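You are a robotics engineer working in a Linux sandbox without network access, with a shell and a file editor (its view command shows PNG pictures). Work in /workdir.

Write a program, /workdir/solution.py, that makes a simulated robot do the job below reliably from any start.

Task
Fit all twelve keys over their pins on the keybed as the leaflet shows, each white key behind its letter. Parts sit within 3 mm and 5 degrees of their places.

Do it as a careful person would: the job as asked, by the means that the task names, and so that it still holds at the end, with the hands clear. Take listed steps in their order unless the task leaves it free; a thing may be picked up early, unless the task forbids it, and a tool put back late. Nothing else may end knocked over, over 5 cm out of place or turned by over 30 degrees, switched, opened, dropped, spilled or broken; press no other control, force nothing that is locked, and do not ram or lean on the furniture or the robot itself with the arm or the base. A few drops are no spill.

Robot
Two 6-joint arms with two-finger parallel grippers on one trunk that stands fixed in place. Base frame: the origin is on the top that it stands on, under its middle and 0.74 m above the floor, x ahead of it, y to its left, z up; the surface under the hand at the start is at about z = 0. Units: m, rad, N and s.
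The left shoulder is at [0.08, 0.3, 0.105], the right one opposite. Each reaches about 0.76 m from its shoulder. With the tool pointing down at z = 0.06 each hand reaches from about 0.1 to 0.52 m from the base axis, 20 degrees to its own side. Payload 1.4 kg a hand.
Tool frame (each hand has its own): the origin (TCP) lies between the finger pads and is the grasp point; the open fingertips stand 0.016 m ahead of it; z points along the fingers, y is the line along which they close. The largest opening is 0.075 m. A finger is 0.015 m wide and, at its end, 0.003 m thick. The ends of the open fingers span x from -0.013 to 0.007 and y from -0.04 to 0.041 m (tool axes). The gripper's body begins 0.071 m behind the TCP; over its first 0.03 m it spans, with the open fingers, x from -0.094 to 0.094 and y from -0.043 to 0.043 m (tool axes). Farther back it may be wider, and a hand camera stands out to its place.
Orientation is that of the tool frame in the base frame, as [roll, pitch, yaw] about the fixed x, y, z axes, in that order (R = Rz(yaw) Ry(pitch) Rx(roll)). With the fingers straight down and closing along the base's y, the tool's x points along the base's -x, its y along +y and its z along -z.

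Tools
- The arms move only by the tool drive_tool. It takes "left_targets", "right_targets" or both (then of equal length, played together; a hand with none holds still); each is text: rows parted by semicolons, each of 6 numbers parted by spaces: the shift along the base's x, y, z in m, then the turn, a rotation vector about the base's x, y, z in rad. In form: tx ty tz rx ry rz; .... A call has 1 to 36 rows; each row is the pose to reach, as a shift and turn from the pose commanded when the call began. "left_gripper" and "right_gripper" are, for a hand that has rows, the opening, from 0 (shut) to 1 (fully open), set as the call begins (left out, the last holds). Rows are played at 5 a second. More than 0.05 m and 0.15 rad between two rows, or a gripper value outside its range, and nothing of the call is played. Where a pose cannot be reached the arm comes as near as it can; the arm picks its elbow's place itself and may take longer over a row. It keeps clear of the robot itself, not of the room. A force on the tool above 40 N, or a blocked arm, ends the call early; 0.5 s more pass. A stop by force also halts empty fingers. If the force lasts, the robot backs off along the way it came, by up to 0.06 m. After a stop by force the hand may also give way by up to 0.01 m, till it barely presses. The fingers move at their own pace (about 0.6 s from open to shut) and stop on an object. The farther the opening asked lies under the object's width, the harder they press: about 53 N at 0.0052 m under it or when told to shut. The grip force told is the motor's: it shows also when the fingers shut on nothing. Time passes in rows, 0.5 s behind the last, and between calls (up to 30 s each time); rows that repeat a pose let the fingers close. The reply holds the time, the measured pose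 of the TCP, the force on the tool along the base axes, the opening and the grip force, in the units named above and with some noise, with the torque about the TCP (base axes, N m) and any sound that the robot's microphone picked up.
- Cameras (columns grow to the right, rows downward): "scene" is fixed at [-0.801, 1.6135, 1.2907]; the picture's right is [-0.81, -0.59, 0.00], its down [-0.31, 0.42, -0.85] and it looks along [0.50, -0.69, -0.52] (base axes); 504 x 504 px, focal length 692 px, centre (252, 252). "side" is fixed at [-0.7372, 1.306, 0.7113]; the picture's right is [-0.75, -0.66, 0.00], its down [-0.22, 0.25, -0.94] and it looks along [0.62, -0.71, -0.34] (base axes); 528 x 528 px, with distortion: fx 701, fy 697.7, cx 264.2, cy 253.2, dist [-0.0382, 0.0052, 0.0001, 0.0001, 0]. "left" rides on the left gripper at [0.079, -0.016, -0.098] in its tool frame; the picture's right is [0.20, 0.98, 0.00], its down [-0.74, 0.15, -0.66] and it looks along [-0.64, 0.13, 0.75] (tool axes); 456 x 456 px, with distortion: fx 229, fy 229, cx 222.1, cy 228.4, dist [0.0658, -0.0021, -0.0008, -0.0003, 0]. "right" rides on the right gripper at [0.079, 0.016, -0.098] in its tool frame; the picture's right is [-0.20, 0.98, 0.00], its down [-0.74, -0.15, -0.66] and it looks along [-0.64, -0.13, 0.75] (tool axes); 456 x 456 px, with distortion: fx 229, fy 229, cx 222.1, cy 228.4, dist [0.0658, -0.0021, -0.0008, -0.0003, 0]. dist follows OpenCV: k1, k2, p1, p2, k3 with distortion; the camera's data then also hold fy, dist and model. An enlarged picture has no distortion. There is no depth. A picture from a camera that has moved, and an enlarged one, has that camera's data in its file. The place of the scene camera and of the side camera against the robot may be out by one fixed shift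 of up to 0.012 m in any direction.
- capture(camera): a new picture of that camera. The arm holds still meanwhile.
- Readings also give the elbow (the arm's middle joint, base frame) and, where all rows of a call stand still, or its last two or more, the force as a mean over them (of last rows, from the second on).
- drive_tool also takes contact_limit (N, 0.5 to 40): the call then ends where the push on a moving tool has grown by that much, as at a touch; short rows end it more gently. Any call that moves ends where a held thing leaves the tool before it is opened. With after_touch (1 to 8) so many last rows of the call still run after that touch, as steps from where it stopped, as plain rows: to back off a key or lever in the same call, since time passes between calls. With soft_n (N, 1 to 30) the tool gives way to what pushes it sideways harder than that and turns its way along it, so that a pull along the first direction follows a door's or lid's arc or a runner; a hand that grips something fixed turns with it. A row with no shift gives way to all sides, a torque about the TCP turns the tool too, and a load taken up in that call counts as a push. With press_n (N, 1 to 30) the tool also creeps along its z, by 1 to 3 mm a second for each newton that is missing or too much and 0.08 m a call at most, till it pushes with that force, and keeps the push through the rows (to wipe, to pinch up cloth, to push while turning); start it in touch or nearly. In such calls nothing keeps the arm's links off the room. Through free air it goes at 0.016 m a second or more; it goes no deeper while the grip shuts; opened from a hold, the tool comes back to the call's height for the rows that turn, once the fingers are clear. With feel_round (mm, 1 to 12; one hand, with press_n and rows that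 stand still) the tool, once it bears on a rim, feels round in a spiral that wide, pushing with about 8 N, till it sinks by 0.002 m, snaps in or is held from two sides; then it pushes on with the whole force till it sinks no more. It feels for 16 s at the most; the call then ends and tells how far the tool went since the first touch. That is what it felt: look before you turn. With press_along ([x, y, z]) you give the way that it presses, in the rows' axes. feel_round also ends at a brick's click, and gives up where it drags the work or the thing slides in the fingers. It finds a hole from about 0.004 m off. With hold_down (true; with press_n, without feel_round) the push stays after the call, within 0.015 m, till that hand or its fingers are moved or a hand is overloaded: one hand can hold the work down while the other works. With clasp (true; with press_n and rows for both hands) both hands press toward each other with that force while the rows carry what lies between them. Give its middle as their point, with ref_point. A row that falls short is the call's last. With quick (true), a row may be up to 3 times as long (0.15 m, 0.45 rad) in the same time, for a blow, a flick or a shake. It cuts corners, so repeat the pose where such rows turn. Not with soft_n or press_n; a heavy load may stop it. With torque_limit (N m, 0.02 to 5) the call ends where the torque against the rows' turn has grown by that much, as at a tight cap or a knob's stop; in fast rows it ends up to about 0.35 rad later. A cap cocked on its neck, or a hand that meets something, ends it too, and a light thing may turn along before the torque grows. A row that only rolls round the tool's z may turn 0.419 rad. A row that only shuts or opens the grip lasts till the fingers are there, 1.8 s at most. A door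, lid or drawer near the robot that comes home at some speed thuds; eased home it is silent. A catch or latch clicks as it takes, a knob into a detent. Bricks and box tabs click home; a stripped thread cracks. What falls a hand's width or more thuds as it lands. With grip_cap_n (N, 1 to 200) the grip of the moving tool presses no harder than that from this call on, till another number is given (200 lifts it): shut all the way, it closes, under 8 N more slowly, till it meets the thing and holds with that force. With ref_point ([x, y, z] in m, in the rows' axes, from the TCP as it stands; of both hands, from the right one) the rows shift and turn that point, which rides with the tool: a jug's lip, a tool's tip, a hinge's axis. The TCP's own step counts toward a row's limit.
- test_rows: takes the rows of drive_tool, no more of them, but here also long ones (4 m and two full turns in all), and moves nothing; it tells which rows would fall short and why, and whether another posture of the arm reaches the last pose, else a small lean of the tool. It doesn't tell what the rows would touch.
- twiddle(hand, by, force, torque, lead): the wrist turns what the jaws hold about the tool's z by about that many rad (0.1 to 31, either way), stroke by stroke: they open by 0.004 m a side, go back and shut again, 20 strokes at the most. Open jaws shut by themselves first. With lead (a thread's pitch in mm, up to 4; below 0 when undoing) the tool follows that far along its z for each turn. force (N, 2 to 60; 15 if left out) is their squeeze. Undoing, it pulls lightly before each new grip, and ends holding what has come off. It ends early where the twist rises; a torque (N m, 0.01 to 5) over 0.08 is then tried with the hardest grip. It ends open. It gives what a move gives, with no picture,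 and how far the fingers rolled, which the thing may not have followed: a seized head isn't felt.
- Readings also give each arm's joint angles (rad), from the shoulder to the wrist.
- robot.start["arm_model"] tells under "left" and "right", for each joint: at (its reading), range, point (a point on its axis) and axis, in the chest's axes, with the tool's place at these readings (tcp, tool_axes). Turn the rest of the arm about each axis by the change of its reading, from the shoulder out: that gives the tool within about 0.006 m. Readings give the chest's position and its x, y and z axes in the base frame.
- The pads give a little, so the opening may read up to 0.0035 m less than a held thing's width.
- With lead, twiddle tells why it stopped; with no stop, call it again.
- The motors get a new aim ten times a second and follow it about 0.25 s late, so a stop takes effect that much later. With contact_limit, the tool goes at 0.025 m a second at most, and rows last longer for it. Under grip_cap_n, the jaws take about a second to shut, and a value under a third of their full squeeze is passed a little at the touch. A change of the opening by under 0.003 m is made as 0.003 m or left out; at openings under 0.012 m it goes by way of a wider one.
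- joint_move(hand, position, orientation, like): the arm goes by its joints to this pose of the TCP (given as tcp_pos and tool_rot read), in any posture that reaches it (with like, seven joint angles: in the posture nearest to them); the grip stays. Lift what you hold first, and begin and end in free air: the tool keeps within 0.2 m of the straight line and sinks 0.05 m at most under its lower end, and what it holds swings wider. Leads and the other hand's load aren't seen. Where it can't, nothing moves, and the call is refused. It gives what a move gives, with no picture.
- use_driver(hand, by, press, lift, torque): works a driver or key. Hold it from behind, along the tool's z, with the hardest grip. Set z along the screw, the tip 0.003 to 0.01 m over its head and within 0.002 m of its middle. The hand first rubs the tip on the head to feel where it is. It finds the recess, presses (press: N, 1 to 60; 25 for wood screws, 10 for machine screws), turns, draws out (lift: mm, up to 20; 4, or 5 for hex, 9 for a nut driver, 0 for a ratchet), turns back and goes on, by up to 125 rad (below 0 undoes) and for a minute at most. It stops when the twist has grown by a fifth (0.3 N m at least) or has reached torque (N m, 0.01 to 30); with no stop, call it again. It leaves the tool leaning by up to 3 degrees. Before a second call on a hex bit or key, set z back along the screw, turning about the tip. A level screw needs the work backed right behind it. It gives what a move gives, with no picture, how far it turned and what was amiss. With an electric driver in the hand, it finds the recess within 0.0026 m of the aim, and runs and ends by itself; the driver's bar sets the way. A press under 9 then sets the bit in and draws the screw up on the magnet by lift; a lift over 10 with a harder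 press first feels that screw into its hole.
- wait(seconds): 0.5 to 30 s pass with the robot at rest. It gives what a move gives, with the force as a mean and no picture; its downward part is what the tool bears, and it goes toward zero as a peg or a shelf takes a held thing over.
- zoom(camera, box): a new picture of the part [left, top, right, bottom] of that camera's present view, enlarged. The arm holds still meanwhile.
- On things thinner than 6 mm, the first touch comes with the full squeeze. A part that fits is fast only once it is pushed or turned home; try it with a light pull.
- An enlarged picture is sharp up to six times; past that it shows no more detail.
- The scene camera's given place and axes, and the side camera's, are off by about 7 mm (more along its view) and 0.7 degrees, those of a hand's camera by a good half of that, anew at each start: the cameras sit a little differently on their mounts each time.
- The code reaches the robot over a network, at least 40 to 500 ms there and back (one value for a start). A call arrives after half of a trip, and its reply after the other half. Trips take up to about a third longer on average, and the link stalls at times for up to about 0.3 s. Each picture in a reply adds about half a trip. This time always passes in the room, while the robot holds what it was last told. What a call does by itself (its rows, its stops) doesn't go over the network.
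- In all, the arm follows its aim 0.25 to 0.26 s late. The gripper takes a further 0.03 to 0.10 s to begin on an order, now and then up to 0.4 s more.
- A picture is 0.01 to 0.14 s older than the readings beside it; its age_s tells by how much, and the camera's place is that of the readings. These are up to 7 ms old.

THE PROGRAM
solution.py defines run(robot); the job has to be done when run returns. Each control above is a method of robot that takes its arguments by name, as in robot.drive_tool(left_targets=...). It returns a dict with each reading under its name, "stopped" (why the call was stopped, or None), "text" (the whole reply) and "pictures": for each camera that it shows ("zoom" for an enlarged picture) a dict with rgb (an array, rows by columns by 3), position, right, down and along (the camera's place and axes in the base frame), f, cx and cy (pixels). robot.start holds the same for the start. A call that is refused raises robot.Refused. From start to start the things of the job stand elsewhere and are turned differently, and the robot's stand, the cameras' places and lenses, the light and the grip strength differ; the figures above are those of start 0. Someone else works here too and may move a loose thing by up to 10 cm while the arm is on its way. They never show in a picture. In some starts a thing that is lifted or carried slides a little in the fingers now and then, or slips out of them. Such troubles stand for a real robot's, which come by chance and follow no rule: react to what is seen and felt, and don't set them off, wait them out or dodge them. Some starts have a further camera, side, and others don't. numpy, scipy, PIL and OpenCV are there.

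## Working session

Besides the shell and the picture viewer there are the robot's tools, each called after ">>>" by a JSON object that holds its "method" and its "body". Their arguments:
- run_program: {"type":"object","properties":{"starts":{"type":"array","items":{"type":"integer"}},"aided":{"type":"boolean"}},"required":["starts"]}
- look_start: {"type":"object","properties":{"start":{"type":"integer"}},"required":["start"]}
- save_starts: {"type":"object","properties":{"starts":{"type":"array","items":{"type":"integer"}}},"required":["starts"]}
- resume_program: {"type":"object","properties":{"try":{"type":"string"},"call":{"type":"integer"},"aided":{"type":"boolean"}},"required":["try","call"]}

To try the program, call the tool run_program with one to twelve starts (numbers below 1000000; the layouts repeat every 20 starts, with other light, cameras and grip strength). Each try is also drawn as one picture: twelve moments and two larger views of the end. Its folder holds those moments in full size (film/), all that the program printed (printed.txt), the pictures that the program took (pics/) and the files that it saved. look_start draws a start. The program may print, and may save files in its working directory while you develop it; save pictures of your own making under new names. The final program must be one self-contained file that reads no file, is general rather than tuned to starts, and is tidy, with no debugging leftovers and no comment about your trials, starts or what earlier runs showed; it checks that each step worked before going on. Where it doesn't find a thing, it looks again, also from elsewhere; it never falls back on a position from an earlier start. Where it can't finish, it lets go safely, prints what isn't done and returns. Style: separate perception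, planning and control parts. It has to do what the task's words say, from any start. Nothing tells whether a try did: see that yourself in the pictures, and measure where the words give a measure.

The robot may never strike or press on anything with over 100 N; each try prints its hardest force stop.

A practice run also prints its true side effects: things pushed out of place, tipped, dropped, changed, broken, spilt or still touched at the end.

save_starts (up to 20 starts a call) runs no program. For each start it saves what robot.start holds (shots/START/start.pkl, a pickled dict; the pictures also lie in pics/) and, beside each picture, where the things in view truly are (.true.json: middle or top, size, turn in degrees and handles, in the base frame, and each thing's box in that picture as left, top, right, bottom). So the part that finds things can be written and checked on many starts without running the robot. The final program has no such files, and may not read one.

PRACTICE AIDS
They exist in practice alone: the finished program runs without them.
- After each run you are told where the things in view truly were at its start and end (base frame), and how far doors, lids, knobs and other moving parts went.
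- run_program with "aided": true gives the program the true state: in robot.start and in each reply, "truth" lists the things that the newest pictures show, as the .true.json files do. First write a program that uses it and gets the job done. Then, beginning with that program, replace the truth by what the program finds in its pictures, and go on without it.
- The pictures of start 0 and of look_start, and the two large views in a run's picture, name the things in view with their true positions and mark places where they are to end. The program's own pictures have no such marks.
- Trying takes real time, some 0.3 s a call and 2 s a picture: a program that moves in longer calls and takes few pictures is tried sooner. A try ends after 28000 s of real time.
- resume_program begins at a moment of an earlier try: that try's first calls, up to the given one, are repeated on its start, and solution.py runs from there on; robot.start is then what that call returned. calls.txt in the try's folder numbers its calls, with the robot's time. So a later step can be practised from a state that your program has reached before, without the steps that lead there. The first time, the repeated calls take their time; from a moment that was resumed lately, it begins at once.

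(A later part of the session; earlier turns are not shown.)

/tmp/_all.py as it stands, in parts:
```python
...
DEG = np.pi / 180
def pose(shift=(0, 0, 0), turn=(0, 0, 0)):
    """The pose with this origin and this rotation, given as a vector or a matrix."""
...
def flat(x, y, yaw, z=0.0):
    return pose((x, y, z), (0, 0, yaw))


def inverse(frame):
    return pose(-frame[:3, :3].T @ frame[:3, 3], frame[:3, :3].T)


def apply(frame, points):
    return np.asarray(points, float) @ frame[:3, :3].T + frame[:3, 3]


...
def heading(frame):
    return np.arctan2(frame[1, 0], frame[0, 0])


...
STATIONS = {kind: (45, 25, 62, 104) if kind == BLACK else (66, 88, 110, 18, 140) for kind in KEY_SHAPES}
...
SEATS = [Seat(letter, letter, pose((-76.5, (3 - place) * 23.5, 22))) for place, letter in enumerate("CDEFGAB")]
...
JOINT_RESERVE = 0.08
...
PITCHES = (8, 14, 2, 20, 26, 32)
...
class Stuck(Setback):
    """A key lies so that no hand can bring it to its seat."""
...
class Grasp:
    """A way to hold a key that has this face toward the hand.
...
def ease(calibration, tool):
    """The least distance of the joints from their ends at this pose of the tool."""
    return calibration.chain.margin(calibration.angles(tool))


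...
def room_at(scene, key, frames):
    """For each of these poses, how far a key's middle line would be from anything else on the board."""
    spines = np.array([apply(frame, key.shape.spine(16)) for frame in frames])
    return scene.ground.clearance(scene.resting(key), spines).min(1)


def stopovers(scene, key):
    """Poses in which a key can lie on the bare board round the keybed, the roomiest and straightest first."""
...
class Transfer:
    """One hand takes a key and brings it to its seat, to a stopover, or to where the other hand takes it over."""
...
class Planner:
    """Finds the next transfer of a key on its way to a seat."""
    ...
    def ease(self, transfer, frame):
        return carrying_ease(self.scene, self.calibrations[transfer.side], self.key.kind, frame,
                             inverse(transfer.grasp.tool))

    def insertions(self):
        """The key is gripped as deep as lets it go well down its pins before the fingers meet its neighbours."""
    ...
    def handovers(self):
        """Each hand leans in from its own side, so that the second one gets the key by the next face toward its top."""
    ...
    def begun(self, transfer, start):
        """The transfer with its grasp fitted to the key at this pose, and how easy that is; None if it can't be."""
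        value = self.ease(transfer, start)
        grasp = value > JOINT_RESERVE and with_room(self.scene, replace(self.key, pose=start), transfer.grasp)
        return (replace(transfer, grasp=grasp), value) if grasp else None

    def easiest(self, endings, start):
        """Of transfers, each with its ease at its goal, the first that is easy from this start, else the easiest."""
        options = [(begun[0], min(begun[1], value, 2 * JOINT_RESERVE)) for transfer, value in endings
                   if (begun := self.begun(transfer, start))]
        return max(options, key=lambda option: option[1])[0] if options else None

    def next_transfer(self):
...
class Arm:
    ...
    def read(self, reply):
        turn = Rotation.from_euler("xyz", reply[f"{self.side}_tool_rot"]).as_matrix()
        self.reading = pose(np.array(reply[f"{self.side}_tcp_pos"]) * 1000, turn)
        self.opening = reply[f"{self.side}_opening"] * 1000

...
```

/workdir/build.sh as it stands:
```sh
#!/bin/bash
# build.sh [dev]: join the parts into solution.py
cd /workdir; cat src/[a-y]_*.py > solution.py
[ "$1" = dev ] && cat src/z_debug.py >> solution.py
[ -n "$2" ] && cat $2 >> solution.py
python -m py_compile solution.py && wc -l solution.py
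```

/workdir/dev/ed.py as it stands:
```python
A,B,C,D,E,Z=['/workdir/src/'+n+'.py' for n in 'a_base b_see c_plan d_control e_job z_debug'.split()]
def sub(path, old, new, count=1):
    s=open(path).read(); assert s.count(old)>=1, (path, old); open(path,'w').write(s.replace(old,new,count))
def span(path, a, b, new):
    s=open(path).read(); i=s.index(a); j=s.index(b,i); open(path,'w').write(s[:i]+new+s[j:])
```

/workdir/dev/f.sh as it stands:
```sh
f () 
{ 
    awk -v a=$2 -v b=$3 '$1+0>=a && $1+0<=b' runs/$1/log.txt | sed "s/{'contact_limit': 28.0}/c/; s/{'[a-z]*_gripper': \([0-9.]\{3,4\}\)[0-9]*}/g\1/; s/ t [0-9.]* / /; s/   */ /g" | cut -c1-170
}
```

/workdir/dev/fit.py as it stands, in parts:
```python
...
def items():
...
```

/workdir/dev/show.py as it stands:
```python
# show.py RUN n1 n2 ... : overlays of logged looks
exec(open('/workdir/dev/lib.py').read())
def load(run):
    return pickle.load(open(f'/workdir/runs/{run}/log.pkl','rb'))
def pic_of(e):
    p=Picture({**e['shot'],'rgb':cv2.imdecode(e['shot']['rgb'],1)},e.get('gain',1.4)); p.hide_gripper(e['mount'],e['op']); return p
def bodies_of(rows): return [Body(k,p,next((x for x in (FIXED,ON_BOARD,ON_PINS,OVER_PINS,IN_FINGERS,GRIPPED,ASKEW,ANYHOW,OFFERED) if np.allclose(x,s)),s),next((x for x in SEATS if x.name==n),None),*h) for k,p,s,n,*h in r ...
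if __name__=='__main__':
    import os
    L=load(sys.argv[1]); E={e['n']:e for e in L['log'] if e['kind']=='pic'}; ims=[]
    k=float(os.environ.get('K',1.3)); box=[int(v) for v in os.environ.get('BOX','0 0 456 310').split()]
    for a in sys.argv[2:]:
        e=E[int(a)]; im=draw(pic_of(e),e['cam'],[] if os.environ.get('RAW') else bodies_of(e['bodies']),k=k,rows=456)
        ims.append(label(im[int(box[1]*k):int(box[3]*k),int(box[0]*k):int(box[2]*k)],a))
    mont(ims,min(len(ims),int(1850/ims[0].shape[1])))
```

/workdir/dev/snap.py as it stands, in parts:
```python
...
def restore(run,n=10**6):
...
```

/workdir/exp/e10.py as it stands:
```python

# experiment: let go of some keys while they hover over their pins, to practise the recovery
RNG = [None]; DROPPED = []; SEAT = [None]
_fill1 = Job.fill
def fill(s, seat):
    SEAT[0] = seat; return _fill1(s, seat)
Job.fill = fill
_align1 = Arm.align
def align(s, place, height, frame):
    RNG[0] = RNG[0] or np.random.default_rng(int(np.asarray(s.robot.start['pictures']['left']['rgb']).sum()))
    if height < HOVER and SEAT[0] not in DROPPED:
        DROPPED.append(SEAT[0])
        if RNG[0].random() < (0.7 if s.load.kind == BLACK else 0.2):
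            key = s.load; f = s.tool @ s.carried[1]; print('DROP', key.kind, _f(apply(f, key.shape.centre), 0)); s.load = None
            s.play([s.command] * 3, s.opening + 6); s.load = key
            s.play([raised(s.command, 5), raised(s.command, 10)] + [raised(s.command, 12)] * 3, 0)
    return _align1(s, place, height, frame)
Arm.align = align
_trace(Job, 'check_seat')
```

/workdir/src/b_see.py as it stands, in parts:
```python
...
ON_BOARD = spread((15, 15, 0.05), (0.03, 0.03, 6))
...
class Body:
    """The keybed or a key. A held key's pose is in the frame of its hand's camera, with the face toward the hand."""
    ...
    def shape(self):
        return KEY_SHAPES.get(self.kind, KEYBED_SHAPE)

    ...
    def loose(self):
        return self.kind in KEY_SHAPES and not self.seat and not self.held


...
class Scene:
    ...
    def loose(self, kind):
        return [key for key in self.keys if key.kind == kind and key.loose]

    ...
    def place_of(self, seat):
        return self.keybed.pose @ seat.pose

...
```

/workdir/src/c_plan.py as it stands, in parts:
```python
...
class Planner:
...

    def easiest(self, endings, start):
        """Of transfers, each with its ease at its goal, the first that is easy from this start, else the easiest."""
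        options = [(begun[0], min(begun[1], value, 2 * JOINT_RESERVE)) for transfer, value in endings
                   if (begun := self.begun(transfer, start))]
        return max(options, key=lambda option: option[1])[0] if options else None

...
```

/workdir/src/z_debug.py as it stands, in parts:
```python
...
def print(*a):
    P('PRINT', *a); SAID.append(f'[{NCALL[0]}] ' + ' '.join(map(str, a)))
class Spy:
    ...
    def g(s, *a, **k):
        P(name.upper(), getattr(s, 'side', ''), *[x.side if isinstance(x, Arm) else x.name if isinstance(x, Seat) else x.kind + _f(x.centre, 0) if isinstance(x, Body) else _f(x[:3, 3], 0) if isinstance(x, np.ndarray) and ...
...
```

>>> {"method": "run_program", "body": {"starts": [221,223,224,225], "aided": true}}

```text
start 221: the program ran to its end; ended at 852 s after 392 calls; force stops 0; side effects: none; picture: runs/022_start221/film.png
truly, at the start (base frame, m): white piano key middle [0.385, 0.318, 0.022], turned -180.0 degrees; white piano key middle [0.33, -0.178, 0.022], turned 0.0 degrees; white piano key middle [0.22, 0.318, 0.022], turned -180.0 degrees; white piano key middle [0.44, -0.178, 0.022], turned 0.0 degrees; white piano key middle [0.495, 0.318, 0.022], turned -180.0 degrees; white piano key middle [0.33, 0.318, 0.022], turned -180.0 degrees; white piano key middle [0.275, -0.178, 0.022], turned 0.0 degrees; black piano key middle [0.275, 0.293, 0.028], turned -180.0 degrees; black piano key middle [0.44, 0.293, 0.028], turned -180.0 degrees; black piano key middle [0.22, -0.153, 0.028], turned 0.0 degrees; black piano key middle [0.385, -0.153, 0.028], turned 0.0 degrees; black piano key middle [0.495, -0.153, 0.028], turned 0.0 degrees; keybed frame middle [0.382, 0.07, 0.03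], turned -90.0 degrees; keybed kit board middle [0.345, 0.07, 0.006], turned -90.0 degrees; keybed leaflet middle [0.63, 0.098, 0.133], turned -90.0 degrees; address label middle [0.32, -0.66, 0.075], turned -90.0 degrees
truly, at the end (base frame, m): white piano key middle [0.388, 0.14, 0.044], turned -90.0 degrees; white piano key middle [0.388, 0.117, 0.044], turned -90.0 degrees; white piano key middle [0.388, 0.093, 0.044], turned -90.0 degrees; white piano key middle [0.387, 0.07, 0.044], turned -90.0 degrees; white piano key middle [0.388, 0.047, 0.044], turned -90.0 degrees; white piano key middle [0.388, 0.023, 0.044], turned -90.0 degrees; white piano key middle [0.387, -0.001, 0.044], turned -90.0 degrees; black piano key middle [0.412, 0.131, 0.05], turned -90.0 degrees; black piano key middle [0.412, 0.103, 0.05], turned -90.0 degrees; black piano key middle [0.412, 0.035, 0.05], turned -90.0 degrees; black piano key middle [0.412, 0.062, 0.05], turned -90.0 degrees; black piano key middle [0.412, 0.008, 0.05], turned -90.0 degrees; keybed frame middle [0.382, 0.07, 0.03], turned -90.0 degrees; keybed kit board middle [0.345, 0.07, 0.006], turned -90.0 degrees; blue patch lead middle [0.255, 0.689, 0.003]; address label middle [0.32, -0.66, 0.075], turned -90.0 degrees
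1 messages [77] slid D (-0.5 -0.3 -0.2 -0.5 -0.3 -4.7) [392] All twelve keys are fitted.

start 223: the program ran to its end; ended at 1014 s after 550 calls; force stops 0; side effects: none; picture: runs/022_start223/film.png
truly, at the start (base frame, m): white piano key middle [0.385, 0.318, 0.022], turned -180.0 degrees; white piano key middle [0.33, -0.178, 0.022], turned 0.0 degrees; white piano key middle [0.22, 0.318, 0.022], turned -180.0 degrees; white piano key middle [0.44, -0.178, 0.022], turned 0.0 degrees; white piano key middle [0.495, 0.318, 0.022], turned -180.0 degrees; white piano key middle [0.33, 0.318, 0.022], turned -180.0 degrees; white piano key middle [0.275, -0.178, 0.022], turned 0.0 degrees; black piano key middle [0.275, 0.293, 0.028], turned -180.0 degrees; black piano key middle [0.44, 0.293, 0.028], turned -180.0 degrees; black piano key middle [0.22, -0.153, 0.028], turned 0.0 degrees; black piano key middle [0.385, -0.153, 0.028], turned 0.0 degrees; black piano key middle [0.495, -0.153, 0.028], turned 0.0 degrees; keybed frame middle [0.382, 0.07, 0.03], turned -90.0 degrees; keybed kit board middle [0.345, 0.07, 0.006], turned -90.0 degrees; keybed leaflet middle [0.63, 0.07, 0.133], turned -90.0 degrees; address label middle [0.32, -0.66, 0.075], turned -90.0 degrees
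truly, at the end (base frame, m): white piano key middle [0.388, 0.14, 0.044], turned -90.0 degrees; white piano key middle [0.388, 0.117, 0.044], turned -90.0 degrees; white piano key middle [0.388, 0.094, 0.044], turned -90.0 degrees; white piano key middle [0.388, 0.07, 0.044], turned -90.0 degrees; white piano key middle [0.388, 0.046, 0.044], turned -90.0 degrees; white piano key middle [0.387, 0.023, 0.044], turned -90.0 degrees; white piano key middle [0.387, -0.001, 0.044], turned -90.0 degrees; black piano key middle [0.412, 0.131, 0.05], turned -90.0 degrees; black piano key middle [0.412, 0.103, 0.05], turned -90.0 degrees; black piano key middle [0.412, 0.035, 0.05], turned -90.0 degrees; black piano key middle [0.412, 0.061, 0.05], turned -90.0 degrees; black piano key middle [0.412, 0.008, 0.05], turned -90.0 degrees; keybed frame middle [0.382, 0.07, 0.03], turned -90.0 degrees; keybed kit board middle [0.345, 0.07, 0.006], turned -90.0 degrees; address label middle [0.32, -0.66, 0.075], turned -90.0 degrees; label feeder middle [0.346, -0.66, 0.038], turned -90.0 degrees
0 messages [550] All twelve keys are fitted.

start 224: the program ran to its end; ended at 671 s after 384 calls; force stops 0; side effects: none; picture: runs/022_start224/film.png
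truly, at the start (base frame, m): white piano key middle [0.385, 0.318, 0.022], turned -180.0 degrees; white piano key middle [0.33, -0.178, 0.022], turned 0.0 degrees; white piano key middle [0.22, 0.318, 0.022], turned -180.0 degrees; white piano key middle [0.44, -0.178, 0.022], turned 0.0 degrees; white piano key middle [0.495, 0.318, 0.022], turned -180.0 degrees; white piano key middle [0.33, 0.318, 0.022], turned -180.0 degrees; white piano key middle [0.275, -0.178, 0.022], turned 0.0 degrees; black piano key middle [0.275, 0.293, 0.028], turned -180.0 degrees; black piano key middle [0.44, 0.293, 0.028], turned -180.0 degrees; black piano key middle [0.22, -0.153, 0.028], turned 0.0 degrees; black piano key middle [0.385, -0.153, 0.028], turned 0.0 degrees; black piano key middle [0.495, -0.153, 0.028], turned 0.0 degrees; keybed frame middle [0.382, 0.07, 0.03], turned -90.0 degrees; keybed kit board middle [0.345, 0.07, 0.006], turned -90.0 degrees; keybed leaflet middle [0.63, 0.07, 0.133], turned -90.0 degrees; address label middle [0.32, -0.66, 0.075], turned -90.0 degrees
truly, at the end (base frame, m): white piano key middle [0.388, 0.14, 0.044], turned -90.0 degrees; white piano key middle [0.388, 0.117, 0.044], turned -90.0 degrees; white piano key middle [0.388, 0.094, 0.044], turned -90.0 degrees; white piano key middle [0.387, 0.07, 0.044], turned -90.0 degrees; white piano key middle [0.388, 0.046, 0.044], turned -90.0 degrees; white piano key middle [0.388, 0.023, 0.044], turned -90.0 degrees; white piano key middle [0.387, 0.0, 0.044], turned -90.0 degrees; black piano key middle [0.412, 0.131, 0.05], turned -90.0 degrees; black piano key middle [0.412, 0.102, 0.05], turned -90.0 degrees; black piano key middle [0.412, 0.035, 0.05], turned -90.0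 degrees; black piano key middle [0.412, 0.062, 0.05], turned -90.0 degrees; black piano key middle [0.412, 0.008, 0.05], turned -90.0 degrees; keybed frame middle [0.382, 0.07, 0.03], turned -90.0 degrees; keybed kit board middle [0.345, 0.07, 0.006], turned -90.0 degrees; address label middle [0.32, -0.66, 0.075], turned -90.0 degrees; label feeder middle [0.346, -0.66, 0.038], turned -90.0 degrees
0 messages [384] All twelve keys are fitted.

start 225: the program ran to its end; ended at 671 s after 356 calls; force stops 0; side effects: none; picture: runs/022_start225/film.png
truly, at the start (base frame, m): white piano key middle [0.385, 0.318, 0.022], turned -180.0 degrees; white piano key middle [0.33, -0.178, 0.022], turned 0.0 degrees; white piano key middle [0.22, 0.318, 0.022], turned -180.0 degrees; white piano key middle [0.44, -0.178, 0.022], turned 0.0 degrees; white piano key middle [0.495, 0.318, 0.022], turned -180.0 degrees; white piano key middle [0.33, 0.318, 0.022], turned -180.0 degrees; white piano key middle [0.275, -0.178, 0.022], turned 0.0 degrees; black piano key middle [0.275, 0.293, 0.028], turned -180.0 degrees; black piano key middle [0.44, 0.293, 0.028], turned -180.0 degrees; black piano key middle [0.22, -0.153, 0.028], turned 0.0 degrees; black piano key middle [0.385, -0.153, 0.028], turned 0.0 degrees; black piano key middle [0.495, -0.153, 0.028], turned 0.0 degrees; keybed frame middle [0.382, 0.07, 0.03], turned -90.0 degrees; keybed kit board middle [0.345, 0.07, 0.006], turned -90.0 degrees; keybed leaflet middle [0.63, 0.07, 0.133], turned -90.0 degrees; address label middle [0.32, -0.66, 0.075], turned -90.0 degrees
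truly, at the end (base frame, m): white piano key middle [0.388, 0.14, 0.044], turned -90.0 degrees; white piano key middle [0.388, 0.117, 0.044], turned -90.0 degrees; white piano key middle [0.388, 0.094, 0.044], turned -90.0 degrees; white piano key middle [0.387, 0.07, 0.044], turned -90.0 degrees; white piano key middle [0.388, 0.047, 0.044], turned -90.0 degrees; white piano key middle [0.388, 0.023, 0.044], turned -90.0 degrees; white piano key middle [0.388, 0.0, 0.044], turned -90.0 degrees; black piano key middle [0.412, 0.131, 0.05], turned -90.0 degrees; black piano key middle [0.412, 0.103, 0.05], turned -90.0 degrees; black piano key middle [0.412, 0.035, 0.05], turned -90.0 degrees; black piano key middle [0.412, 0.062, 0.05], turned -90.0 degrees; black piano key middle [0.412, 0.008, 0.05], turned -90.0 degrees; keybed frame middle [0.382, 0.07, 0.03], turned -90.0 degrees; keybed kit board middle [0.345, 0.07, 0.006], turned -90.0 degrees; address label middle [0.32, -0.66, 0.075], turned -90.0 degrees; label feeder middle [0.346, -0.66, 0.038], turned -90.0 degrees
2 messages [37] Key C: the key isn't where it was. [161] gripped G (-0.1 -0.2 -6.1 -0.1 -0.1 -5.8) [356] All twelve keys are fitted.
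```

```bash
cd /workdir; grep -c DROP runs/022_*/log.txt; tail -3 solution.py | cut -c1-100; source dev/f.sh; f 022_start223 0 600 | grep -E "FILL|SEARCH|GONE|PLAN|VERIFY|INSPECT|PRINT|ANCHOR|\+" | sed 's/<itertools.*//' | cut -c1-150 | head -90
```

```text
runs/022_start221/log.txt:0
runs/022_start223/log.txt:0
runs/022_start224/log.txt:0
runs/022_start225/log.txt:0
        pickle.dump(dict(log=LOG, start={k: v for k, v in robot.start.items()}), open('log.pkl', 'wb
        open('log.txt', 'w').write('\n'.join(f"{e['n']:4d} {e['text']}" for e in LOG if e['kind'] ==
        _print(len(SAID) - 1, 'messages', *[x[:70] for x in SAID[:-1] if 'DROP' not in x][:3 * (len(
 0 ANCHOR left
 11 look l 5.5s (1.2 1.2 -0.8 -0.5 -0.1 -0.2) ke:190/0.99 +E:210/0.99 +A:170/0.99 +bl:136/0.99 
 13 look l 4.3s (0.3 0.6 0.2 -0.1 0.1 0.2) ke:166/0.99 E:35/0.96 A:206/0.99 bl:107/0.92 +C:184/0.99 
 15 look l 4.2s (0.6 0.0 0.4 0.1 0.1 0.0) ke:101/0.99 A:171/0.99 C:206/0.99 +G:173/0.99 +bl:134/0.99 
 17 ANCHOR right
 28 look r 3.9s (0.5 -0.4 -1.0 0.2 0.1 0.0) ke:211/0.99 +B:216/0.99 +bl:103/0.99 
 30 look r 3.5s (-0.1 -0.3 0.2 0.3 -0.1 0.1) ke:284/0.97 B:190/0.99 +D:217/0.99 +bl:97/0.99 
 32 look r 4.0s (0.6 1.0 0.8 -0.0 0.0 -0.1) ke:179/0.99 D:134/0.99 bl:102/0.99 +F:213/0.99 +bl:82/0.92 
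 34 FILL C
 34 PLAN 0.2s left face 0 station 66 bite 7.7 pitch 8 play 20 
 56 FILL D
 56 PLAN 2.4s right face 0 station 66 bite 10.0 pitch 8 play 20 stopover 
 72 PLAN 5.7s right face 0 station 66 bite 10.0 pitch 8 play 20 stopover 
 88 PLAN 6.3s right face 0 station 66 bite 10.0 pitch 8 play 20 stopover 
 106 PLAN 6.0s right face 0 station 66 bite 10.0 pitch 8 play 20 stopover 
 124 PLAN 5.6s right face 0 station 66 bite 10.0 pitch 8 play 20 stopover 
 144 PLAN 6.4s right face 0 station 66 bite 10.0 pitch 8 play 20 stopover 
 159 PLAN 5.5s right face 0 station 66 bite 10.0 pitch 8 play 20 stopover 
 174 PLAN 6.2s right face 0 station 66 bite 10.0 pitch 8 play 20 stopover 
 192 PLAN 6.0s right face 0 station 66 bite 10.0 pitch 8 play 20 stopover 
 210 PLAN 6.0s right face 0 station 66 bite 10.0 pitch 8 play 20 stopover 
 228 PLAN 6.4s right face 0 station 66 bite 10.0 pitch 8 play 20 stopover 
 248 PLAN 7.3s right face 0 station 66 bite 10.0 pitch 8 play 20 stopover 
 265 FILL E
 265 PLAN 0.1s left face 0 station 66 bite 10.0 pitch 8 play 20 
 288 FILL F
 288 PLAN 0.1s right face 0 station 66 bite 5.0 pitch 20 play 20 
 316 FILL G
 316 PLAN 0.1s left face 0 station 66 bite 10.0 pitch 2 play 20 
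 337 FILL A
 337 PLAN 0.1s left face 0 station 66 bite 10.0 pitch 8 play 20 
 361 FILL B
 361 PLAN 0.1s right face 0 station 66 bite 7.7 pitch 8 play 20 
 385 INSPECT 
 392 FILL D
 392 PLAN 0.1s left face 0 station 66 bite 10.0 pitch 2 play 20 
 411 INSPECT 
 417 FILL C sharp
 417 PLAN 0.1s left face 0 station 45 bite 10.0 pitch 8 play 20 
 438 FILL D sharp
 438 PLAN 0.1s left face 0 station 45 bite 10.0 pitch 8 play 20 
 466 FILL F sharp
 466 PLAN 0.1s right face 0 station 45 bite 10.0 pitch 20 play 20 
 492 FILL G sharp
 492 PLAN 0.1s right face 0 station 45 bite 10.0 pitch 20 play 20 
 512 FILL A sharp
 512 PLAN 0.1s right face 0 station 45 bite 10.0 pitch 20 play 20 
 540 INSPECT 
 546 VERIFY black(416 65 38)
 550 PRINT All twelve keys are fitted.
```

```bash
cd /workdir; export OMP_NUM_THREADS=1 OPENBLAS_NUM_THREADS=1; source dev/f.sh; f 022_start223 56 130 | grep -E "PICK|LAY_DOWN|look" | cut -c1-150 | head -40; f 022_start223 130 400 | grep -E "PICK .* D|LAY_DOWN" | tr '\n' ';'; echo; for r in runs/02[012]_*; do echo -n "$(basename $r | cut -c5-):$(grep -c stopover $r/log.txt) "; done; ls dev; grep -l snap dev/*.py
```

```text
 56 look l 1.7s (-0.4 -0.6 0.1 -0.0 0.0 -0.1) ke:367/1.00 C:167/0.99 
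 58 PICK right D(337 -176 10) 
 60 look r 1.8s (-0.1 -0.4 -0.0 -0.0 -0.4 0.2) D:217/0.99 
 62 look r 1.6s (-0.1 -0.4 -0.1 -0.0 0.2 0.0) D:199/0.99 
 65 look r 1.5s (0.4 -1.3 0.8 -0.1 -0.1 -0.2) *D:112/0.99 hand (-71.2 0.4 -16.8 -0.3 8.2 -0.2)
 65 LAY_DOWN right (224 50 0)
 68 look r 1.9s (1.1 -1.0 -2.2 -0.3 0.1 0.2) ke:411/0.97 *D:112/0.99 hand (-71.2 0.4 -16.8 -0.4 8.2 -0.2)
 72 look r 1.9s (-1.4 -0.1 -1.2 0.1 -0.0 0.1) ke:353/0.99 D:212/0.99 
 72 PICK right D(243 130 10) 
 75 look r 1.7s (0.1 -0.3 0.6 -0.1 -0.0 -0.0) ke:417/0.97 D:211/0.99 
 77 look r 1.3s (-0.4 -1.4 0.1 0.1 -0.0 -0.1) ke:177/0.99 D:206/0.99 
 79 look r 1.2s (-0.4 -0.8 -0.1 0.0 0.0 0.0) ke:132/0.97 D:198/0.99 
 82 look r 1.7s (-0.3 0.2 1.5 -0.1 0.2 0.1) ke:414/0.98 *D:111/0.99 hand (-71.1 0.2 -16.1 -0.4 7.9 -0.0)
 82 LAY_DOWN right (224 50 0)
 84 look r 1.4s (-1.3 0.4 0.1 -0.0 0.1 0.2) ke:387/0.99 *D:111/0.99 hand (-71.1 0.2 -16.1 -0.5 7.9 -0.0)
 88 look r 1.5s (0.1 -0.4 -0.6 0.0 0.1 0.0) ke:322/0.99 D:214/0.99 
 88 PICK right D(243 130 10) 
 91 look r 1.5s (0.4 -0.8 0.2 -0.0 0.1 -0.1) ke:403/0.99 D:213/0.99 
 93 look r 1.3s (-0.2 -1.3 0.3 0.1 -0.0 -0.1) ke:168/0.99 D:202/0.99 
 95 look r 1.3s (-0.0 -0.9 0.1 -0.0 0.0 -0.0) ke:164/0.96 D:202/0.99 
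 97 look r 1.3s (-0.2 -0.6 0.1 0.1 0.1 0.0) ke:139/0.95 D:198/0.99 
 100 look r 1.4s (-0.3 0.5 1.4 -0.1 0.2 -0.0) ke:413/0.98 *D:114/0.99 hand (-72.2 0.3 -16.4 -0.4 7.9 -0.1)
 100 LAY_DOWN right (224 50 0)
 102 look r 1.5s (-1.2 0.3 -0.0 -0.1 0.0 0.2) ke:406/0.99 *D:114/0.99 hand (-72.2 0.3 -16.4 -0.5 7.9 -0.1)
 106 look r 1.4s (-0.2 -0.7 -0.9 0.0 0.0 -0.1) ke:316/0.99 D:214/0.99 
 106 PICK right D(242 129 10) 
 109 look r 2.0s (-0.1 -0.1 0.0 -0.1 0.1 0.2) ke:387/0.99 D:213/0.99 
 111 look r 1.3s (-0.4 -1.4 0.3 0.1 0.1 -0.1) ke:160/0.97 D:202/0.99 
 113 look r 1.4s (0.0 -0.6 0.0 -0.0 0.1 0.0) ke:165/0.97 D:201/0.99 
 115 look r 1.4s (-0.1 -0.2 -0.1 0.0 0.0 -0.1) ke:129/0.95 D:196/0.99 
 118 look r 1.8s (-0.1 0.3 1.1 -0.1 0.2 -0.0) ke:409/0.98 *D:114/0.99 hand (-72.0 0.1 -17.1 -0.4 7.9 0.0)
 118 LAY_DOWN right (224 50 0)
 120 look r 1.6s (-1.1 0.1 0.3 0.0 -0.0 0.1) ke:403/0.98 *D:114/0.99 hand (-72.0 0.1 -17.1 -0.5 7.9 0.0)
 124 look r 1.4s (-0.6 -0.2 -0.2 0.1 -0.0 0.1) ke:319/0.98 D:214/0.99 
 124 PICK right D(243 130 10) 
 127 look r 1.4s (0.4 -0.7 0.1 -0.0 0.2 -0.0) ke:403/0.98 D:211/0.99 
 129 look r 1.4s (-0.5 -1.1 0.2 0.1 -0.0 -0.0) ke:161/0.99 D:200/0.99 
 138 LAY_DOWN right (224 50 0); 144 PICK right D(243 130 10) ; 153 LAY_DOWN right (224 50 0); 159 PICK right D(242 130 10) ; 168 LAY_DOWN right (224 50 0); 174 PICK right D(243 131 10) ; 186 LAY_DOWN right (224 50 0); 192 PICK right D(243 130 10) ; 204 LAY_DOWN right (224 50 0); 210 PICK right D(243 130 10) ; 222 LAY_DOWN right (224 50 0); 228 PICK right D(243 130 10) ; 242 LAY_DOWN right (224 50 0); 248 PICK right D(243 131 10) ; 259 LAY_DOWN right (224 50 0); 393 PICK left D(244 130 10) ;
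start201:3 start202:2 start203:1 start204:3 start205:2 start206:1 start207:1 start208:6 start209:1 start210:1 start211:1 start220:5 start221:3 start222:3 start223:3 start240:6 start221:3 start223:12 start224:2 start225:1 ba0.py
ba1.pkl
ba1.py
ba2.pkl
ba2.py
ba3.pkl
ba3.py
core.py
ed.py
f.sh
fing.py
fing2.py
fit.py
fitb.py
gt.pkl
ins.py
kin1.py
kin2.py
letters.npy
letters.pkl
lib.py
mounts.pkl
pins.py
rect1.py
rect2.py
show.py
snap.py
stats.py
story.py
t1.py
t10.py
t11.py
t12.py
t13.py
t14.py
t15.py
t16.py
t17.py
t18.py
t19.py
t2.py
t20.py
t21.py
t22.py
t23.py
t24.py
t25.py
t26.py
t27.py
t28.py
t29.py
t3.py
t30.py
t31.py
t32.py
t33.py
t4.py
t5.py
t6.py
t7.py
t8.py
t9.py
undef.py
dev/snap.py
dev/t15.py
dev/t20.py
dev/t22.py
```

```bash
cd /workdir; cat dev/snap.py; cat dev/t15.py; for r in runs/020_start2{01,04,08,20} runs/022_start221; do echo $r; grep -E "FILL|PLAN.*stopover|LAY_DOWN" $r/log.txt | grep -B1 -E "stopover|LAY_DOWN" | grep -v "^--" | awk '{$1=""; printf "%s;", $0}' | sed 's/face 0 //g; s/PLAN [0-9.]*s//g; s/play [0-9.]* stopover//g'; echo; done
```

```text
exec(open('/workdir/dev/show.py').read().split("if __name__")[0])
def restore(run,n=10**6):
    L=load(run); s=[e for e in L['log'] if e['kind']=='snap' and e['n']<=n][-1]
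    sc=Scene(); B=bodies_of(s['bodies']); sc.keybed=B[0]; sc.keys=B[1:]; C={}
    if isinstance(s['ground'],np.ndarray) and s['ground'].shape==sc.ground.paint.shape: sc.ground.paint=s['ground'].astype(int)
    else:
        for e in L['log']:
            if e['kind']=='pic' and e['n']<=s['n'] and e['bodies']:
                bs=bodies_of(e['bodies']); sc.ground.update(pic_of(e),Match(e['cam'],None,{b:b.pose for b in bs}))
    for k,a in s['arms'].items():
        C[k]=Calibration(Chain(L['start'],k),a['mount']); vars(C[k]).update(a['cal'])
    return sc,C,s
exec(open('dev/snap.py').read())
sc,C,s=restore('013_start0'); key=[b for b in bodies_of([e for e in load('013_start0')['log'] if e['kind']=='pic'][-1]['bodies']) if b.kind==BLACK and not b.seat][0]; print(key.centre,heading(key.pose)/DEG); c=C['right']; print(c.state[:3],c.state[3:9]/DEG); print(c.chain.limits)
for gp in (20,45,70):
  GRIP_PLACES[True]=gp
  for pitch in (-10,8,20,30,40):
    t=key.pose@grasp_for(BLACK,10,pitch*DEG); a=c.angles(t)
    print(gp,pitch,a,[round(ease(c,[raised(t,h)]),2) for h in (0,5,20,42)],'left',round(ease(C['left'],[t]),2))
runs/020_start201
 FILL D;  right station 66 bite 10.0 pitch 8 rev ; LAY_DOWN right (252 123 0); FILL F sharp;  right station 45 bite 10.0 pitch 8 ; LAY_DOWN right (228 -85 0); FILL A sharp;  right station 45 bite 10.0 pitch 26 ; LAY_DOWN right (218 -16 0);
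runs/020_start204
 FILL D;  right station 66 bite 10.0 pitch 8 ; LAY_DOWN right (213 51 0); FILL F sharp;  right station 45 bite 10.0 pitch 8 ; LAY_DOWN right (270 -121 0);  right station 45 bite 10.0 pitch 8 ; LAY_DOWN right (332 -83 0);
runs/020_start208
 FILL D;  right station 66 bite 10.0 pitch 8 ; LAY_DOWN right (217 43 0);  right station 66 bite 10.0 pitch 8 ; LAY_DOWN right (217 43 0);  right station 66 bite 10.0 pitch 8 ; LAY_DOWN right (217 43 0);  right station 66 bite 10.0 pitch 8 ; LAY_DOWN right (217 43 0);  right station 66 bite 10.0 pitch 8 ; LAY_DOWN right (217 43 0);  right station 66 bite 10.0 pitch 8 ; LAY_DOWN right (217 43 0);
runs/020_start220
 FILL D;  right station 66 bite 10.0 pitch 14 ; LAY_DOWN right (198 57 0); FILL F;  right station 66 bite 10.0 pitch 14 ; LAY_DOWN right (198 77 0); FILL F sharp;  right station 45 bite 10.0 pitch 8 ; LAY_DOWN right (224 -8 0); FILL G sharp;  right station 45 bite 10.0 pitch 8 ; LAY_DOWN right (283 -32 0); FILL A sharp;  right station 45 bite 10.0 pitch 26 ; LAY_DOWN right (293 -32 0);
runs/022_start221
 FILL D;  right station 66 bite 10.0 pitch 8 rev ; LAY_DOWN right (243 94 0); FILL F sharp;  right station 45 bite 10.0 pitch 8 ; LAY_DOWN right (228 -84 0); FILL A sharp;  right station 45 bite 10.0 pitch 26 ; LAY_DOWN right (219 -15 0);
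```

```bash
cd /workdir; export OMP_NUM_THREADS=1 OPENBLAS_NUM_THREADS=1
cat > dev/t34.py <<'EOF'
# replay the stopover plans of runs, and tell how easy the next transfer is from there, also if the key lies a bit off
exec(open('/workdir/dev/snap.py').read())
import re
rng=np.random.default_rng(0)
for r in sys.argv[1:]:
    L=load(r); T=[e for e in L['log'] if e['kind']=='text']
    for i,e in enumerate(T):
        if not e['text'].startswith('FILL'): continue
        nxt=next((x for x in T[i+1:] if x['text'].startswith(('PLAN','FILL'))),None)
        if not nxt or 'stopover' not in nxt['text']: continue
        name=e['text'][4:].strip(); seat=next(s for s in SEATS if s.name==name); sc,C,s=restore(r,e['n'])
        if not sc.loose(seat.kind): continue
        key=min(sc.loose(seat.kind),key=lambda k:np.linalg.norm(k.centre-sc.place_of(seat)[:3,3])); p=Planner(sc,C,key,seat); t=time.time()
        tr=p.next_transfer(); t=time.time()-t; g=tr.grasp
        if not tr.is_stopover: continue
        ends=[x for x in p.insertions() if p.ease(x,x.goal)>JOINT_RESERVE]
        best=lambda f:max(p.ease(x,f) for x in ends)
        mid=pose(key.shape.centre)
        off=[best(tr.goal@mid@flat(*rng.uniform(-4,4,2),rng.uniform(-2,2)*DEG)@inverse(mid)) for _ in range(12)]
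        print(r[4:],name,'%.0fs'%t,tr.side[0],'st',g.station,'bite',g.bite,'pitch',g.pitch,'rev'*g.reverse,apply(tr.goal,key.shape.centre)[:2].round(),'yaw %.0f'%(heading(tr.goal)/DEG),'giver %.2f'%p.ease(tr,tr.goal),'onward %.3f worst %.3f'%(best(tr.goal),min(off)),'room %.0f'%room_at(sc,key,[tr.goal])[0],flush=True)
EOF
(python dev/t34.py 020_start20{1,2,3,4,5,6,7} 022_start223 > /tmp/o1 2>&1 & python dev/t34.py 020_start2{08,09,10,11,20} 022_start22{1,4,5} > /tmp/o2 2>&1; wait); cat /tmp/o1 /tmp/o2
```

```text
start201 D 9s r st 66 bite 10 pitch 8 rev [253.  41.] yaw -90 giver 0.22 onward 0.731 worst 0.709 room 36
start201 F sharp 5s r st 45 bite 10 pitch 8  [284. -99.] yaw -15 giver 0.35 onward 0.542 worst 0.533 room 36
start201 A sharp 1s r st 45 bite 10 pitch 26  [233.  40.] yaw 75 giver 0.74 onward 0.584 worst 0.576 room 39
start202 D 4s r st 66 bite 10 pitch 8  [238. 121.] yaw 76 giver 0.11 onward 0.081 worst 0.043 room 25
start202 F sharp 4s r st 45 bite 10 pitch 8  [271. -79.] yaw -14 giver 0.37 onward 0.476 worst 0.458 room 35
start203 D 6s r st 66 bite 10 pitch 8 rev [245.  72.] yaw -89 giver 0.27 onward 0.629 worst 0.613 room 34
start204 D 4s r st 66 bite 10 pitch 8  [237. 130.] yaw 73 giver 0.19 onward 0.102 worst 0.063 room 28
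start204 F sharp 8s r st 45 bite 10 pitch 8  [ 297. -172.] yaw -62 giver 0.35 onward 0.082 worst -0.043 room 36
start205 D 5s r st 66 bite 10 pitch 8  [234. 124.] yaw 77 giver 0.23 onward 0.081 worst 0.041 room 25
start206 D 5s r st 66 bite 10 pitch 8  [408. -75.] yaw 3 giver 0.44 onward 0.283 worst 0.273 room 25
start207 D 5s r st 66 bite 10 pitch 8  [235. 124.] yaw 72 giver 0.25 onward 0.096 worst 0.068 room 33
start223 D 3s r st 66 bite 10 pitch 8  [244. 130.] yaw 76 giver 0.15 onward 0.084 worst 0.039 room 28
start208 D 2s r st 66 bite 10 pitch 8  [244. 121.] yaw 71 giver 0.29 onward 0.082 worst 0.032 room 34
start209 D 4s r st 66 bite 10 pitch 8 rev [245.  62.] yaw -89 giver 0.32 onward 0.652 worst 0.626 room 36
start210 D 7s r st 66 bite 10 pitch 8 rev [226.  56.] yaw -87 giver 0.32 onward 0.637 worst 0.629 room 36
start211 D 6s r st 66 bite 10 pitch 8 rev [241.  59.] yaw -88 giver 0.30 onward 0.656 worst 0.627 room 36
start220 D 7s r st 66 bite 10 pitch 14  [218. 137.] yaw 76 giver 0.31 onward 0.083 worst 0.053 room 33
start220 F 12s r st 66 bite 10 pitch 14  [218. 157.] yaw 76 giver 0.21 onward 0.149 worst 0.115 room 35
start220 F sharp 3s r st 45 bite 10 pitch 8  [281. -22.] yaw -14 giver 0.28 onward 0.538 worst 0.526 room 36
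start220 G sharp 2s r st 45 bite 10 pitch 8  [341. -31.] yaw 1 giver 0.24 onward 0.404 worst 0.387 room 42
start220 A sharp 2s r st 45 bite 10 pitch 26  [351. -31.] yaw 1 giver 0.58 onward 0.396 worst 0.387 room 42
start221 D 8s r st 66 bite 10 pitch 8 rev [244.  11.] yaw -90 giver 0.32 onward 0.763 worst 0.759 room 34
start221 F sharp 6s r st 45 bite 10 pitch 8  [284. -99.] yaw -15 giver 0.36 onward 0.545 worst 0.527 room 35
start221 A sharp 1s r st 45 bite 10 pitch 26  [234.  41.] yaw 75 giver 0.74 onward 0.589 worst 0.581 room 40
start224 D 4s r st 66 bite 10 pitch 8  [238. 130.] yaw 73 giver 0.19 onward 0.104 worst 0.071 room 30
start224 F sharp 6s r st 45 bite 10 pitch 8  [261. -81.] yaw -47 giver 0.33 onward 0.587 worst 0.584 room 36
start225 D 4s r st 66 bite 10 pitch 8  [234. 124.] yaw 77 giver 0.24 onward 0.087 worst 0.057 room 25
```

```bash
cd /workdir; export OMP_NUM_THREADS=1 OPENBLAS_NUM_THREADS=1
cat > /tmp/e.py <<'EOF'
exec(open('/workdir/dev/ed.py').read())
s=open(C).read(); i=s.index('    def easiest(self')
open(C,'w').write(s[:i]+'''    def options(self, endings, start):
        """Those of the transfers that can begin at this pose, each with its ease there."""
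        return [begun for transfer in endings if (begun := self.begun(transfer, start))]

    def detour(self, endings):
        """A transfer to a stopover from which one of the endings can begin.

        A key never comes to lie exactly where it should, so stopovers that are only just in reach come last.
        """
        places = stopovers(self.scene, self.key)
        places = places[:60] + places[60::len(places) // 200 + 1]
        onward = cache(lambda index: max((value for _, value in self.options(endings, places[index])), default=0))
        for needed, bite, station, reverse, pitch, side in product(
                (2.5, 1), (10, 7, 5), STATIONS[self.key.kind], (False, True), PITCHES, self.calibrations):
            grasp = Grasp(self.key.kind, self.key.face, station, bite, pitch, reverse)
            if begun := self.begun(Transfer(side, grasp, None, is_stopover=True), self.key.pose):
                for index, place in enumerate(places):
                    if onward(index) > needed * JOINT_RESERVE and self.begun(begun[0], place):
                        return replace(begun[0], goal=place)
        raise Stuck("no hand can bring the key to its seat")

    def next_transfer(self):
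        """The first transfer that is easy at both ends, else the easiest, else a detour."""
        endings = [transfer for transfer in (self.handovers() if self.key.face else self.insertions())
                   if self.ease(transfer, transfer.goal) > JOINT_RESERVE]
        merits = [(min(value, self.ease(transfer, transfer.goal), 2 * JOINT_RESERVE), transfer)
                  for transfer, value in self.options(endings, self.key.pose)]
        return max(merits, key=lambda entry: entry[0])[1] if merits else self.detour(endings)

''')
EOF
python /tmp/e.py; ./build.sh dev
(python dev/t34.py 020_start20{1,2,3,4,5,6,7} 022_start223 > /tmp/o1 2>&1 & python dev/t34.py 020_start2{08,09,10,11,20} 022_start22{1,4,5} > /tmp/o2 2>&1; wait); cat /tmp/o1 /tmp/o2
```

```text
1921 solution.py
start201 D 9s r st 66 bite 10 pitch 8 rev [253.  41.] yaw -90 giver 0.22 onward 0.731 worst 0.709 room 36
start201 F sharp 5s r st 45 bite 10 pitch 8  [284. -99.] yaw -15 giver 0.35 onward 0.542 worst 0.533 room 36
start201 A sharp 2s r st 45 bite 10 pitch 26  [233.  40.] yaw 75 giver 0.74 onward 0.584 worst 0.576 room 39
start202 D 6s r st 66 bite 10 pitch 8 rev [229.  61.] yaw -89 giver 0.25 onward 0.652 worst 0.639 room 36
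start202 F sharp 5s r st 45 bite 10 pitch 8  [271. -79.] yaw -14 giver 0.37 onward 0.476 worst 0.458 room 35
start203 D 5s r st 66 bite 10 pitch 8 rev [245.  72.] yaw -89 giver 0.27 onward 0.629 worst 0.613 room 34
start204 D 6s r st 66 bite 10 pitch 8 rev [235.  60.] yaw -92 giver 0.31 onward 0.656 worst 0.647 room 34
start204 F sharp 11s r st 45 bite 10 pitch 8  [251. -50.] yaw -47 giver 0.29 onward 0.618 worst 0.610 room 30
start205 D 8s r st 66 bite 10 pitch 8 rev [236.  64.] yaw -88 giver 0.34 onward 0.626 worst 0.601 room 34
start206 D 4s r st 66 bite 10 pitch 8  [408. -75.] yaw 3 giver 0.44 onward 0.283 worst 0.273 room 25
start207 D 8s r st 66 bite 10 pitch 8 rev [223.  75.] yaw -93 giver 0.33 onward 0.647 worst 0.638 room 37
start223 D 5s r st 66 bite 10 pitch 8 rev [245.  70.] yaw -89 giver 0.26 onward 0.628 worst 0.605 room 35
start208 D 8s r st 66 bite 10 pitch 8 rev [250.  71.] yaw -94 giver 0.34 onward 0.672 worst 0.650 room 34
start209 D 6s r st 66 bite 10 pitch 8 rev [245.  62.] yaw -89 giver 0.32 onward 0.652 worst 0.626 room 36
start210 D 7s r st 66 bite 10 pitch 8 rev [226.  56.] yaw -87 giver 0.32 onward 0.637 worst 0.629 room 36
start211 D 8s r st 66 bite 10 pitch 8 rev [241.  59.] yaw -88 giver 0.30 onward 0.656 worst 0.627 room 36
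start220 D 7s r st 66 bite 10 pitch 14  [227. 167.] yaw 76 giver 0.11 onward 0.224 worst 0.193 room 33
start220 F 11s r st 66 bite 10 pitch 14  [227. 167.] yaw 76 giver 0.11 onward 0.216 worst 0.182 room 33
start220 F sharp 4s r st 45 bite 10 pitch 8  [281. -22.] yaw -14 giver 0.28 onward 0.538 worst 0.526 room 36
start220 G sharp 2s r st 45 bite 10 pitch 8  [341. -31.] yaw 1 giver 0.24 onward 0.404 worst 0.387 room 42
start220 A sharp 2s r st 45 bite 10 pitch 26  [351. -31.] yaw 1 giver 0.58 onward 0.396 worst 0.387 room 42
start221 D 9s r st 66 bite 10 pitch 8 rev [244.  11.] yaw -90 giver 0.32 onward 0.763 worst 0.759 room 34
start221 F sharp 5s r st 45 bite 10 pitch 8  [284. -99.] yaw -15 giver 0.36 onward 0.545 worst 0.527 room 35
start221 A sharp 1s r st 45 bite 10 pitch 26  [234.  41.] yaw 75 giver 0.74 onward 0.589 worst 0.581 room 40
start224 D 6s r st 66 bite 10 pitch 8 rev [246.  70.] yaw -92 giver 0.27 onward 0.645 worst 0.622 room 36
start224 F sharp 5s r st 45 bite 10 pitch 8  [261. -81.] yaw -47 giver 0.33 onward 0.587 worst 0.584 room 36
start225 D 6s r st 66 bite 10 pitch 8 rev [226.  64.] yaw -88 giver 0.35 onward 0.635 worst 0.626 room 37
```

```bash
cd /workdir; export OMP_NUM_THREADS=1 OPENBLAS_NUM_THREADS=1
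cat > dev/t35.py <<'EOF'
# margins in logged runs: best ease at each seat, looks per approach, tries per insertion, forces
exec(open('/workdir/dev/snap.py').read())
import re
from collections import Counter
reach=Counter(); tries=Counter(); aligns=Counter(); low={}
for r in sys.argv[1:]:
    L=load(r); T=[e for e in L['log'] if e['kind']=='text']; row=[]
    for e in T:
        if e['text'].startswith('FILL'):
            seat=next(s for s in SEATS if s.name==e['text'][4:].strip()); sc,C,s=restore(r,e['n'])
            p=Planner(sc,C,Body(seat.kind,np.eye(4),ON_BOARD),seat); low.setdefault(seat.name,[]).append(max(p.ease(x,x.goal) for x in p.insertions()))
    txt='\n'.join(e['text'] for e in T)
    for b in re.findall(r'REACH_ROUND.*?_gripper\': 0.0\}',txt,re.S): reach[b.count(' look ')]+=1
    for b in re.findall(r'INSERT.*?(?:RELEASE|PRINT Key)',txt,re.S): tries[b.count(' 23.0 (')]+=1; aligns[b.count(' look ')]+=1
    F=max(np.linalg.norm([float(v) for v in m.split()]) for m in re.findall(r' F \(([^)]*)\)',txt))
    print(r[4:],'Fmax %.0f'%F,'verify',txt.count('VERIFY'),'press',txt.count('PRESS'),'gone',txt.count('GONE'),'search',txt.count('SEARCH'),'stopovers',txt.count('stopover'),'stops',len(re.findall('stopped in',txt)),flush=True)
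print('least best ease',{k:round(min(v),2) for k,v in low.items()})
print('looks per approach',sorted(reach.items())); print('tries per insertion',sorted(tries.items())); print('looks per insertion',sorted(aligns.items()))
EOF
python dev/t35.py $(ls runs | grep -E "^02[02]_")
```

```text
start201 Fmax 16 verify 0 press 0 gone 0 search 0 stopovers 3 stops 0
start202 Fmax 14 verify 0 press 0 gone 0 search 0 stopovers 2 stops 0
start203 Fmax 13 verify 0 press 0 gone 1 search 1 stopovers 1 stops 0
start204 Fmax 15 verify 1 press 0 gone 0 search 1 stopovers 3 stops 1
start205 Fmax 13 verify 1 press 0 gone 0 search 0 stopovers 2 stops 0
start206 Fmax 14 verify 0 press 0 gone 0 search 0 stopovers 1 stops 0
start207 Fmax 12 verify 0 press 0 gone 0 search 0 stopovers 1 stops 0
start208 Fmax 16 verify 0 press 0 gone 1 search 2 stopovers 6 stops 1
start209 Fmax 16 verify 0 press 0 gone 1 search 1 stopovers 1 stops 0
start210 Fmax 13 verify 0 press 0 gone 0 search 0 stopovers 1 stops 0
start211 Fmax 15 verify 0 press 0 gone 0 search 0 stopovers 1 stops 0
start220 Fmax 12 verify 1 press 0 gone 0 search 0 stopovers 5 stops 0
start221 Fmax 17 verify 1 press 0 gone 0 search 0 stopovers 3 stops 0
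start223 Fmax 16 verify 1 press 0 gone 0 search 0 stopovers 12 stops 0
start224 Fmax 16 verify 0 press 0 gone 0 search 0 stopovers 2 stops 0
start225 Fmax 14 verify 1 press 0 gone 1 search 1 stopovers 1 stops 0
least best ease {'C': np.float64(0.65), 'D': np.float64(0.61), 'E': np.float64(0.58), 'F': np.float64(0.54), 'G': np.float64(0.52), 'A': np.float64(0.48), 'B': np.float64(0.44), 'C sharp': np.float64(0.56), 'D sharp': np.float64(0.48), 'F sharp': np.float64(0.47), 'G sharp': np.float64(0.37), 'A sharp': np.float64(0.31)}
looks per approach [(1, 1), (2, 66), (3, 129), (4, 39), (5, 5)]
tries per insertion [(1, 188), (2, 4)]
looks per insertion [(3, 2), (4, 50), (5, 61), (6, 32), (7, 19), (8, 16), (9, 5), (10, 2), (11, 3), (12, 1), (14, 1)]
```

```bash
cd /workdir; ./build.sh dev exp/e10.py; grep -c "DROP" solution.py
```

```text
1940 solution.py
5
```

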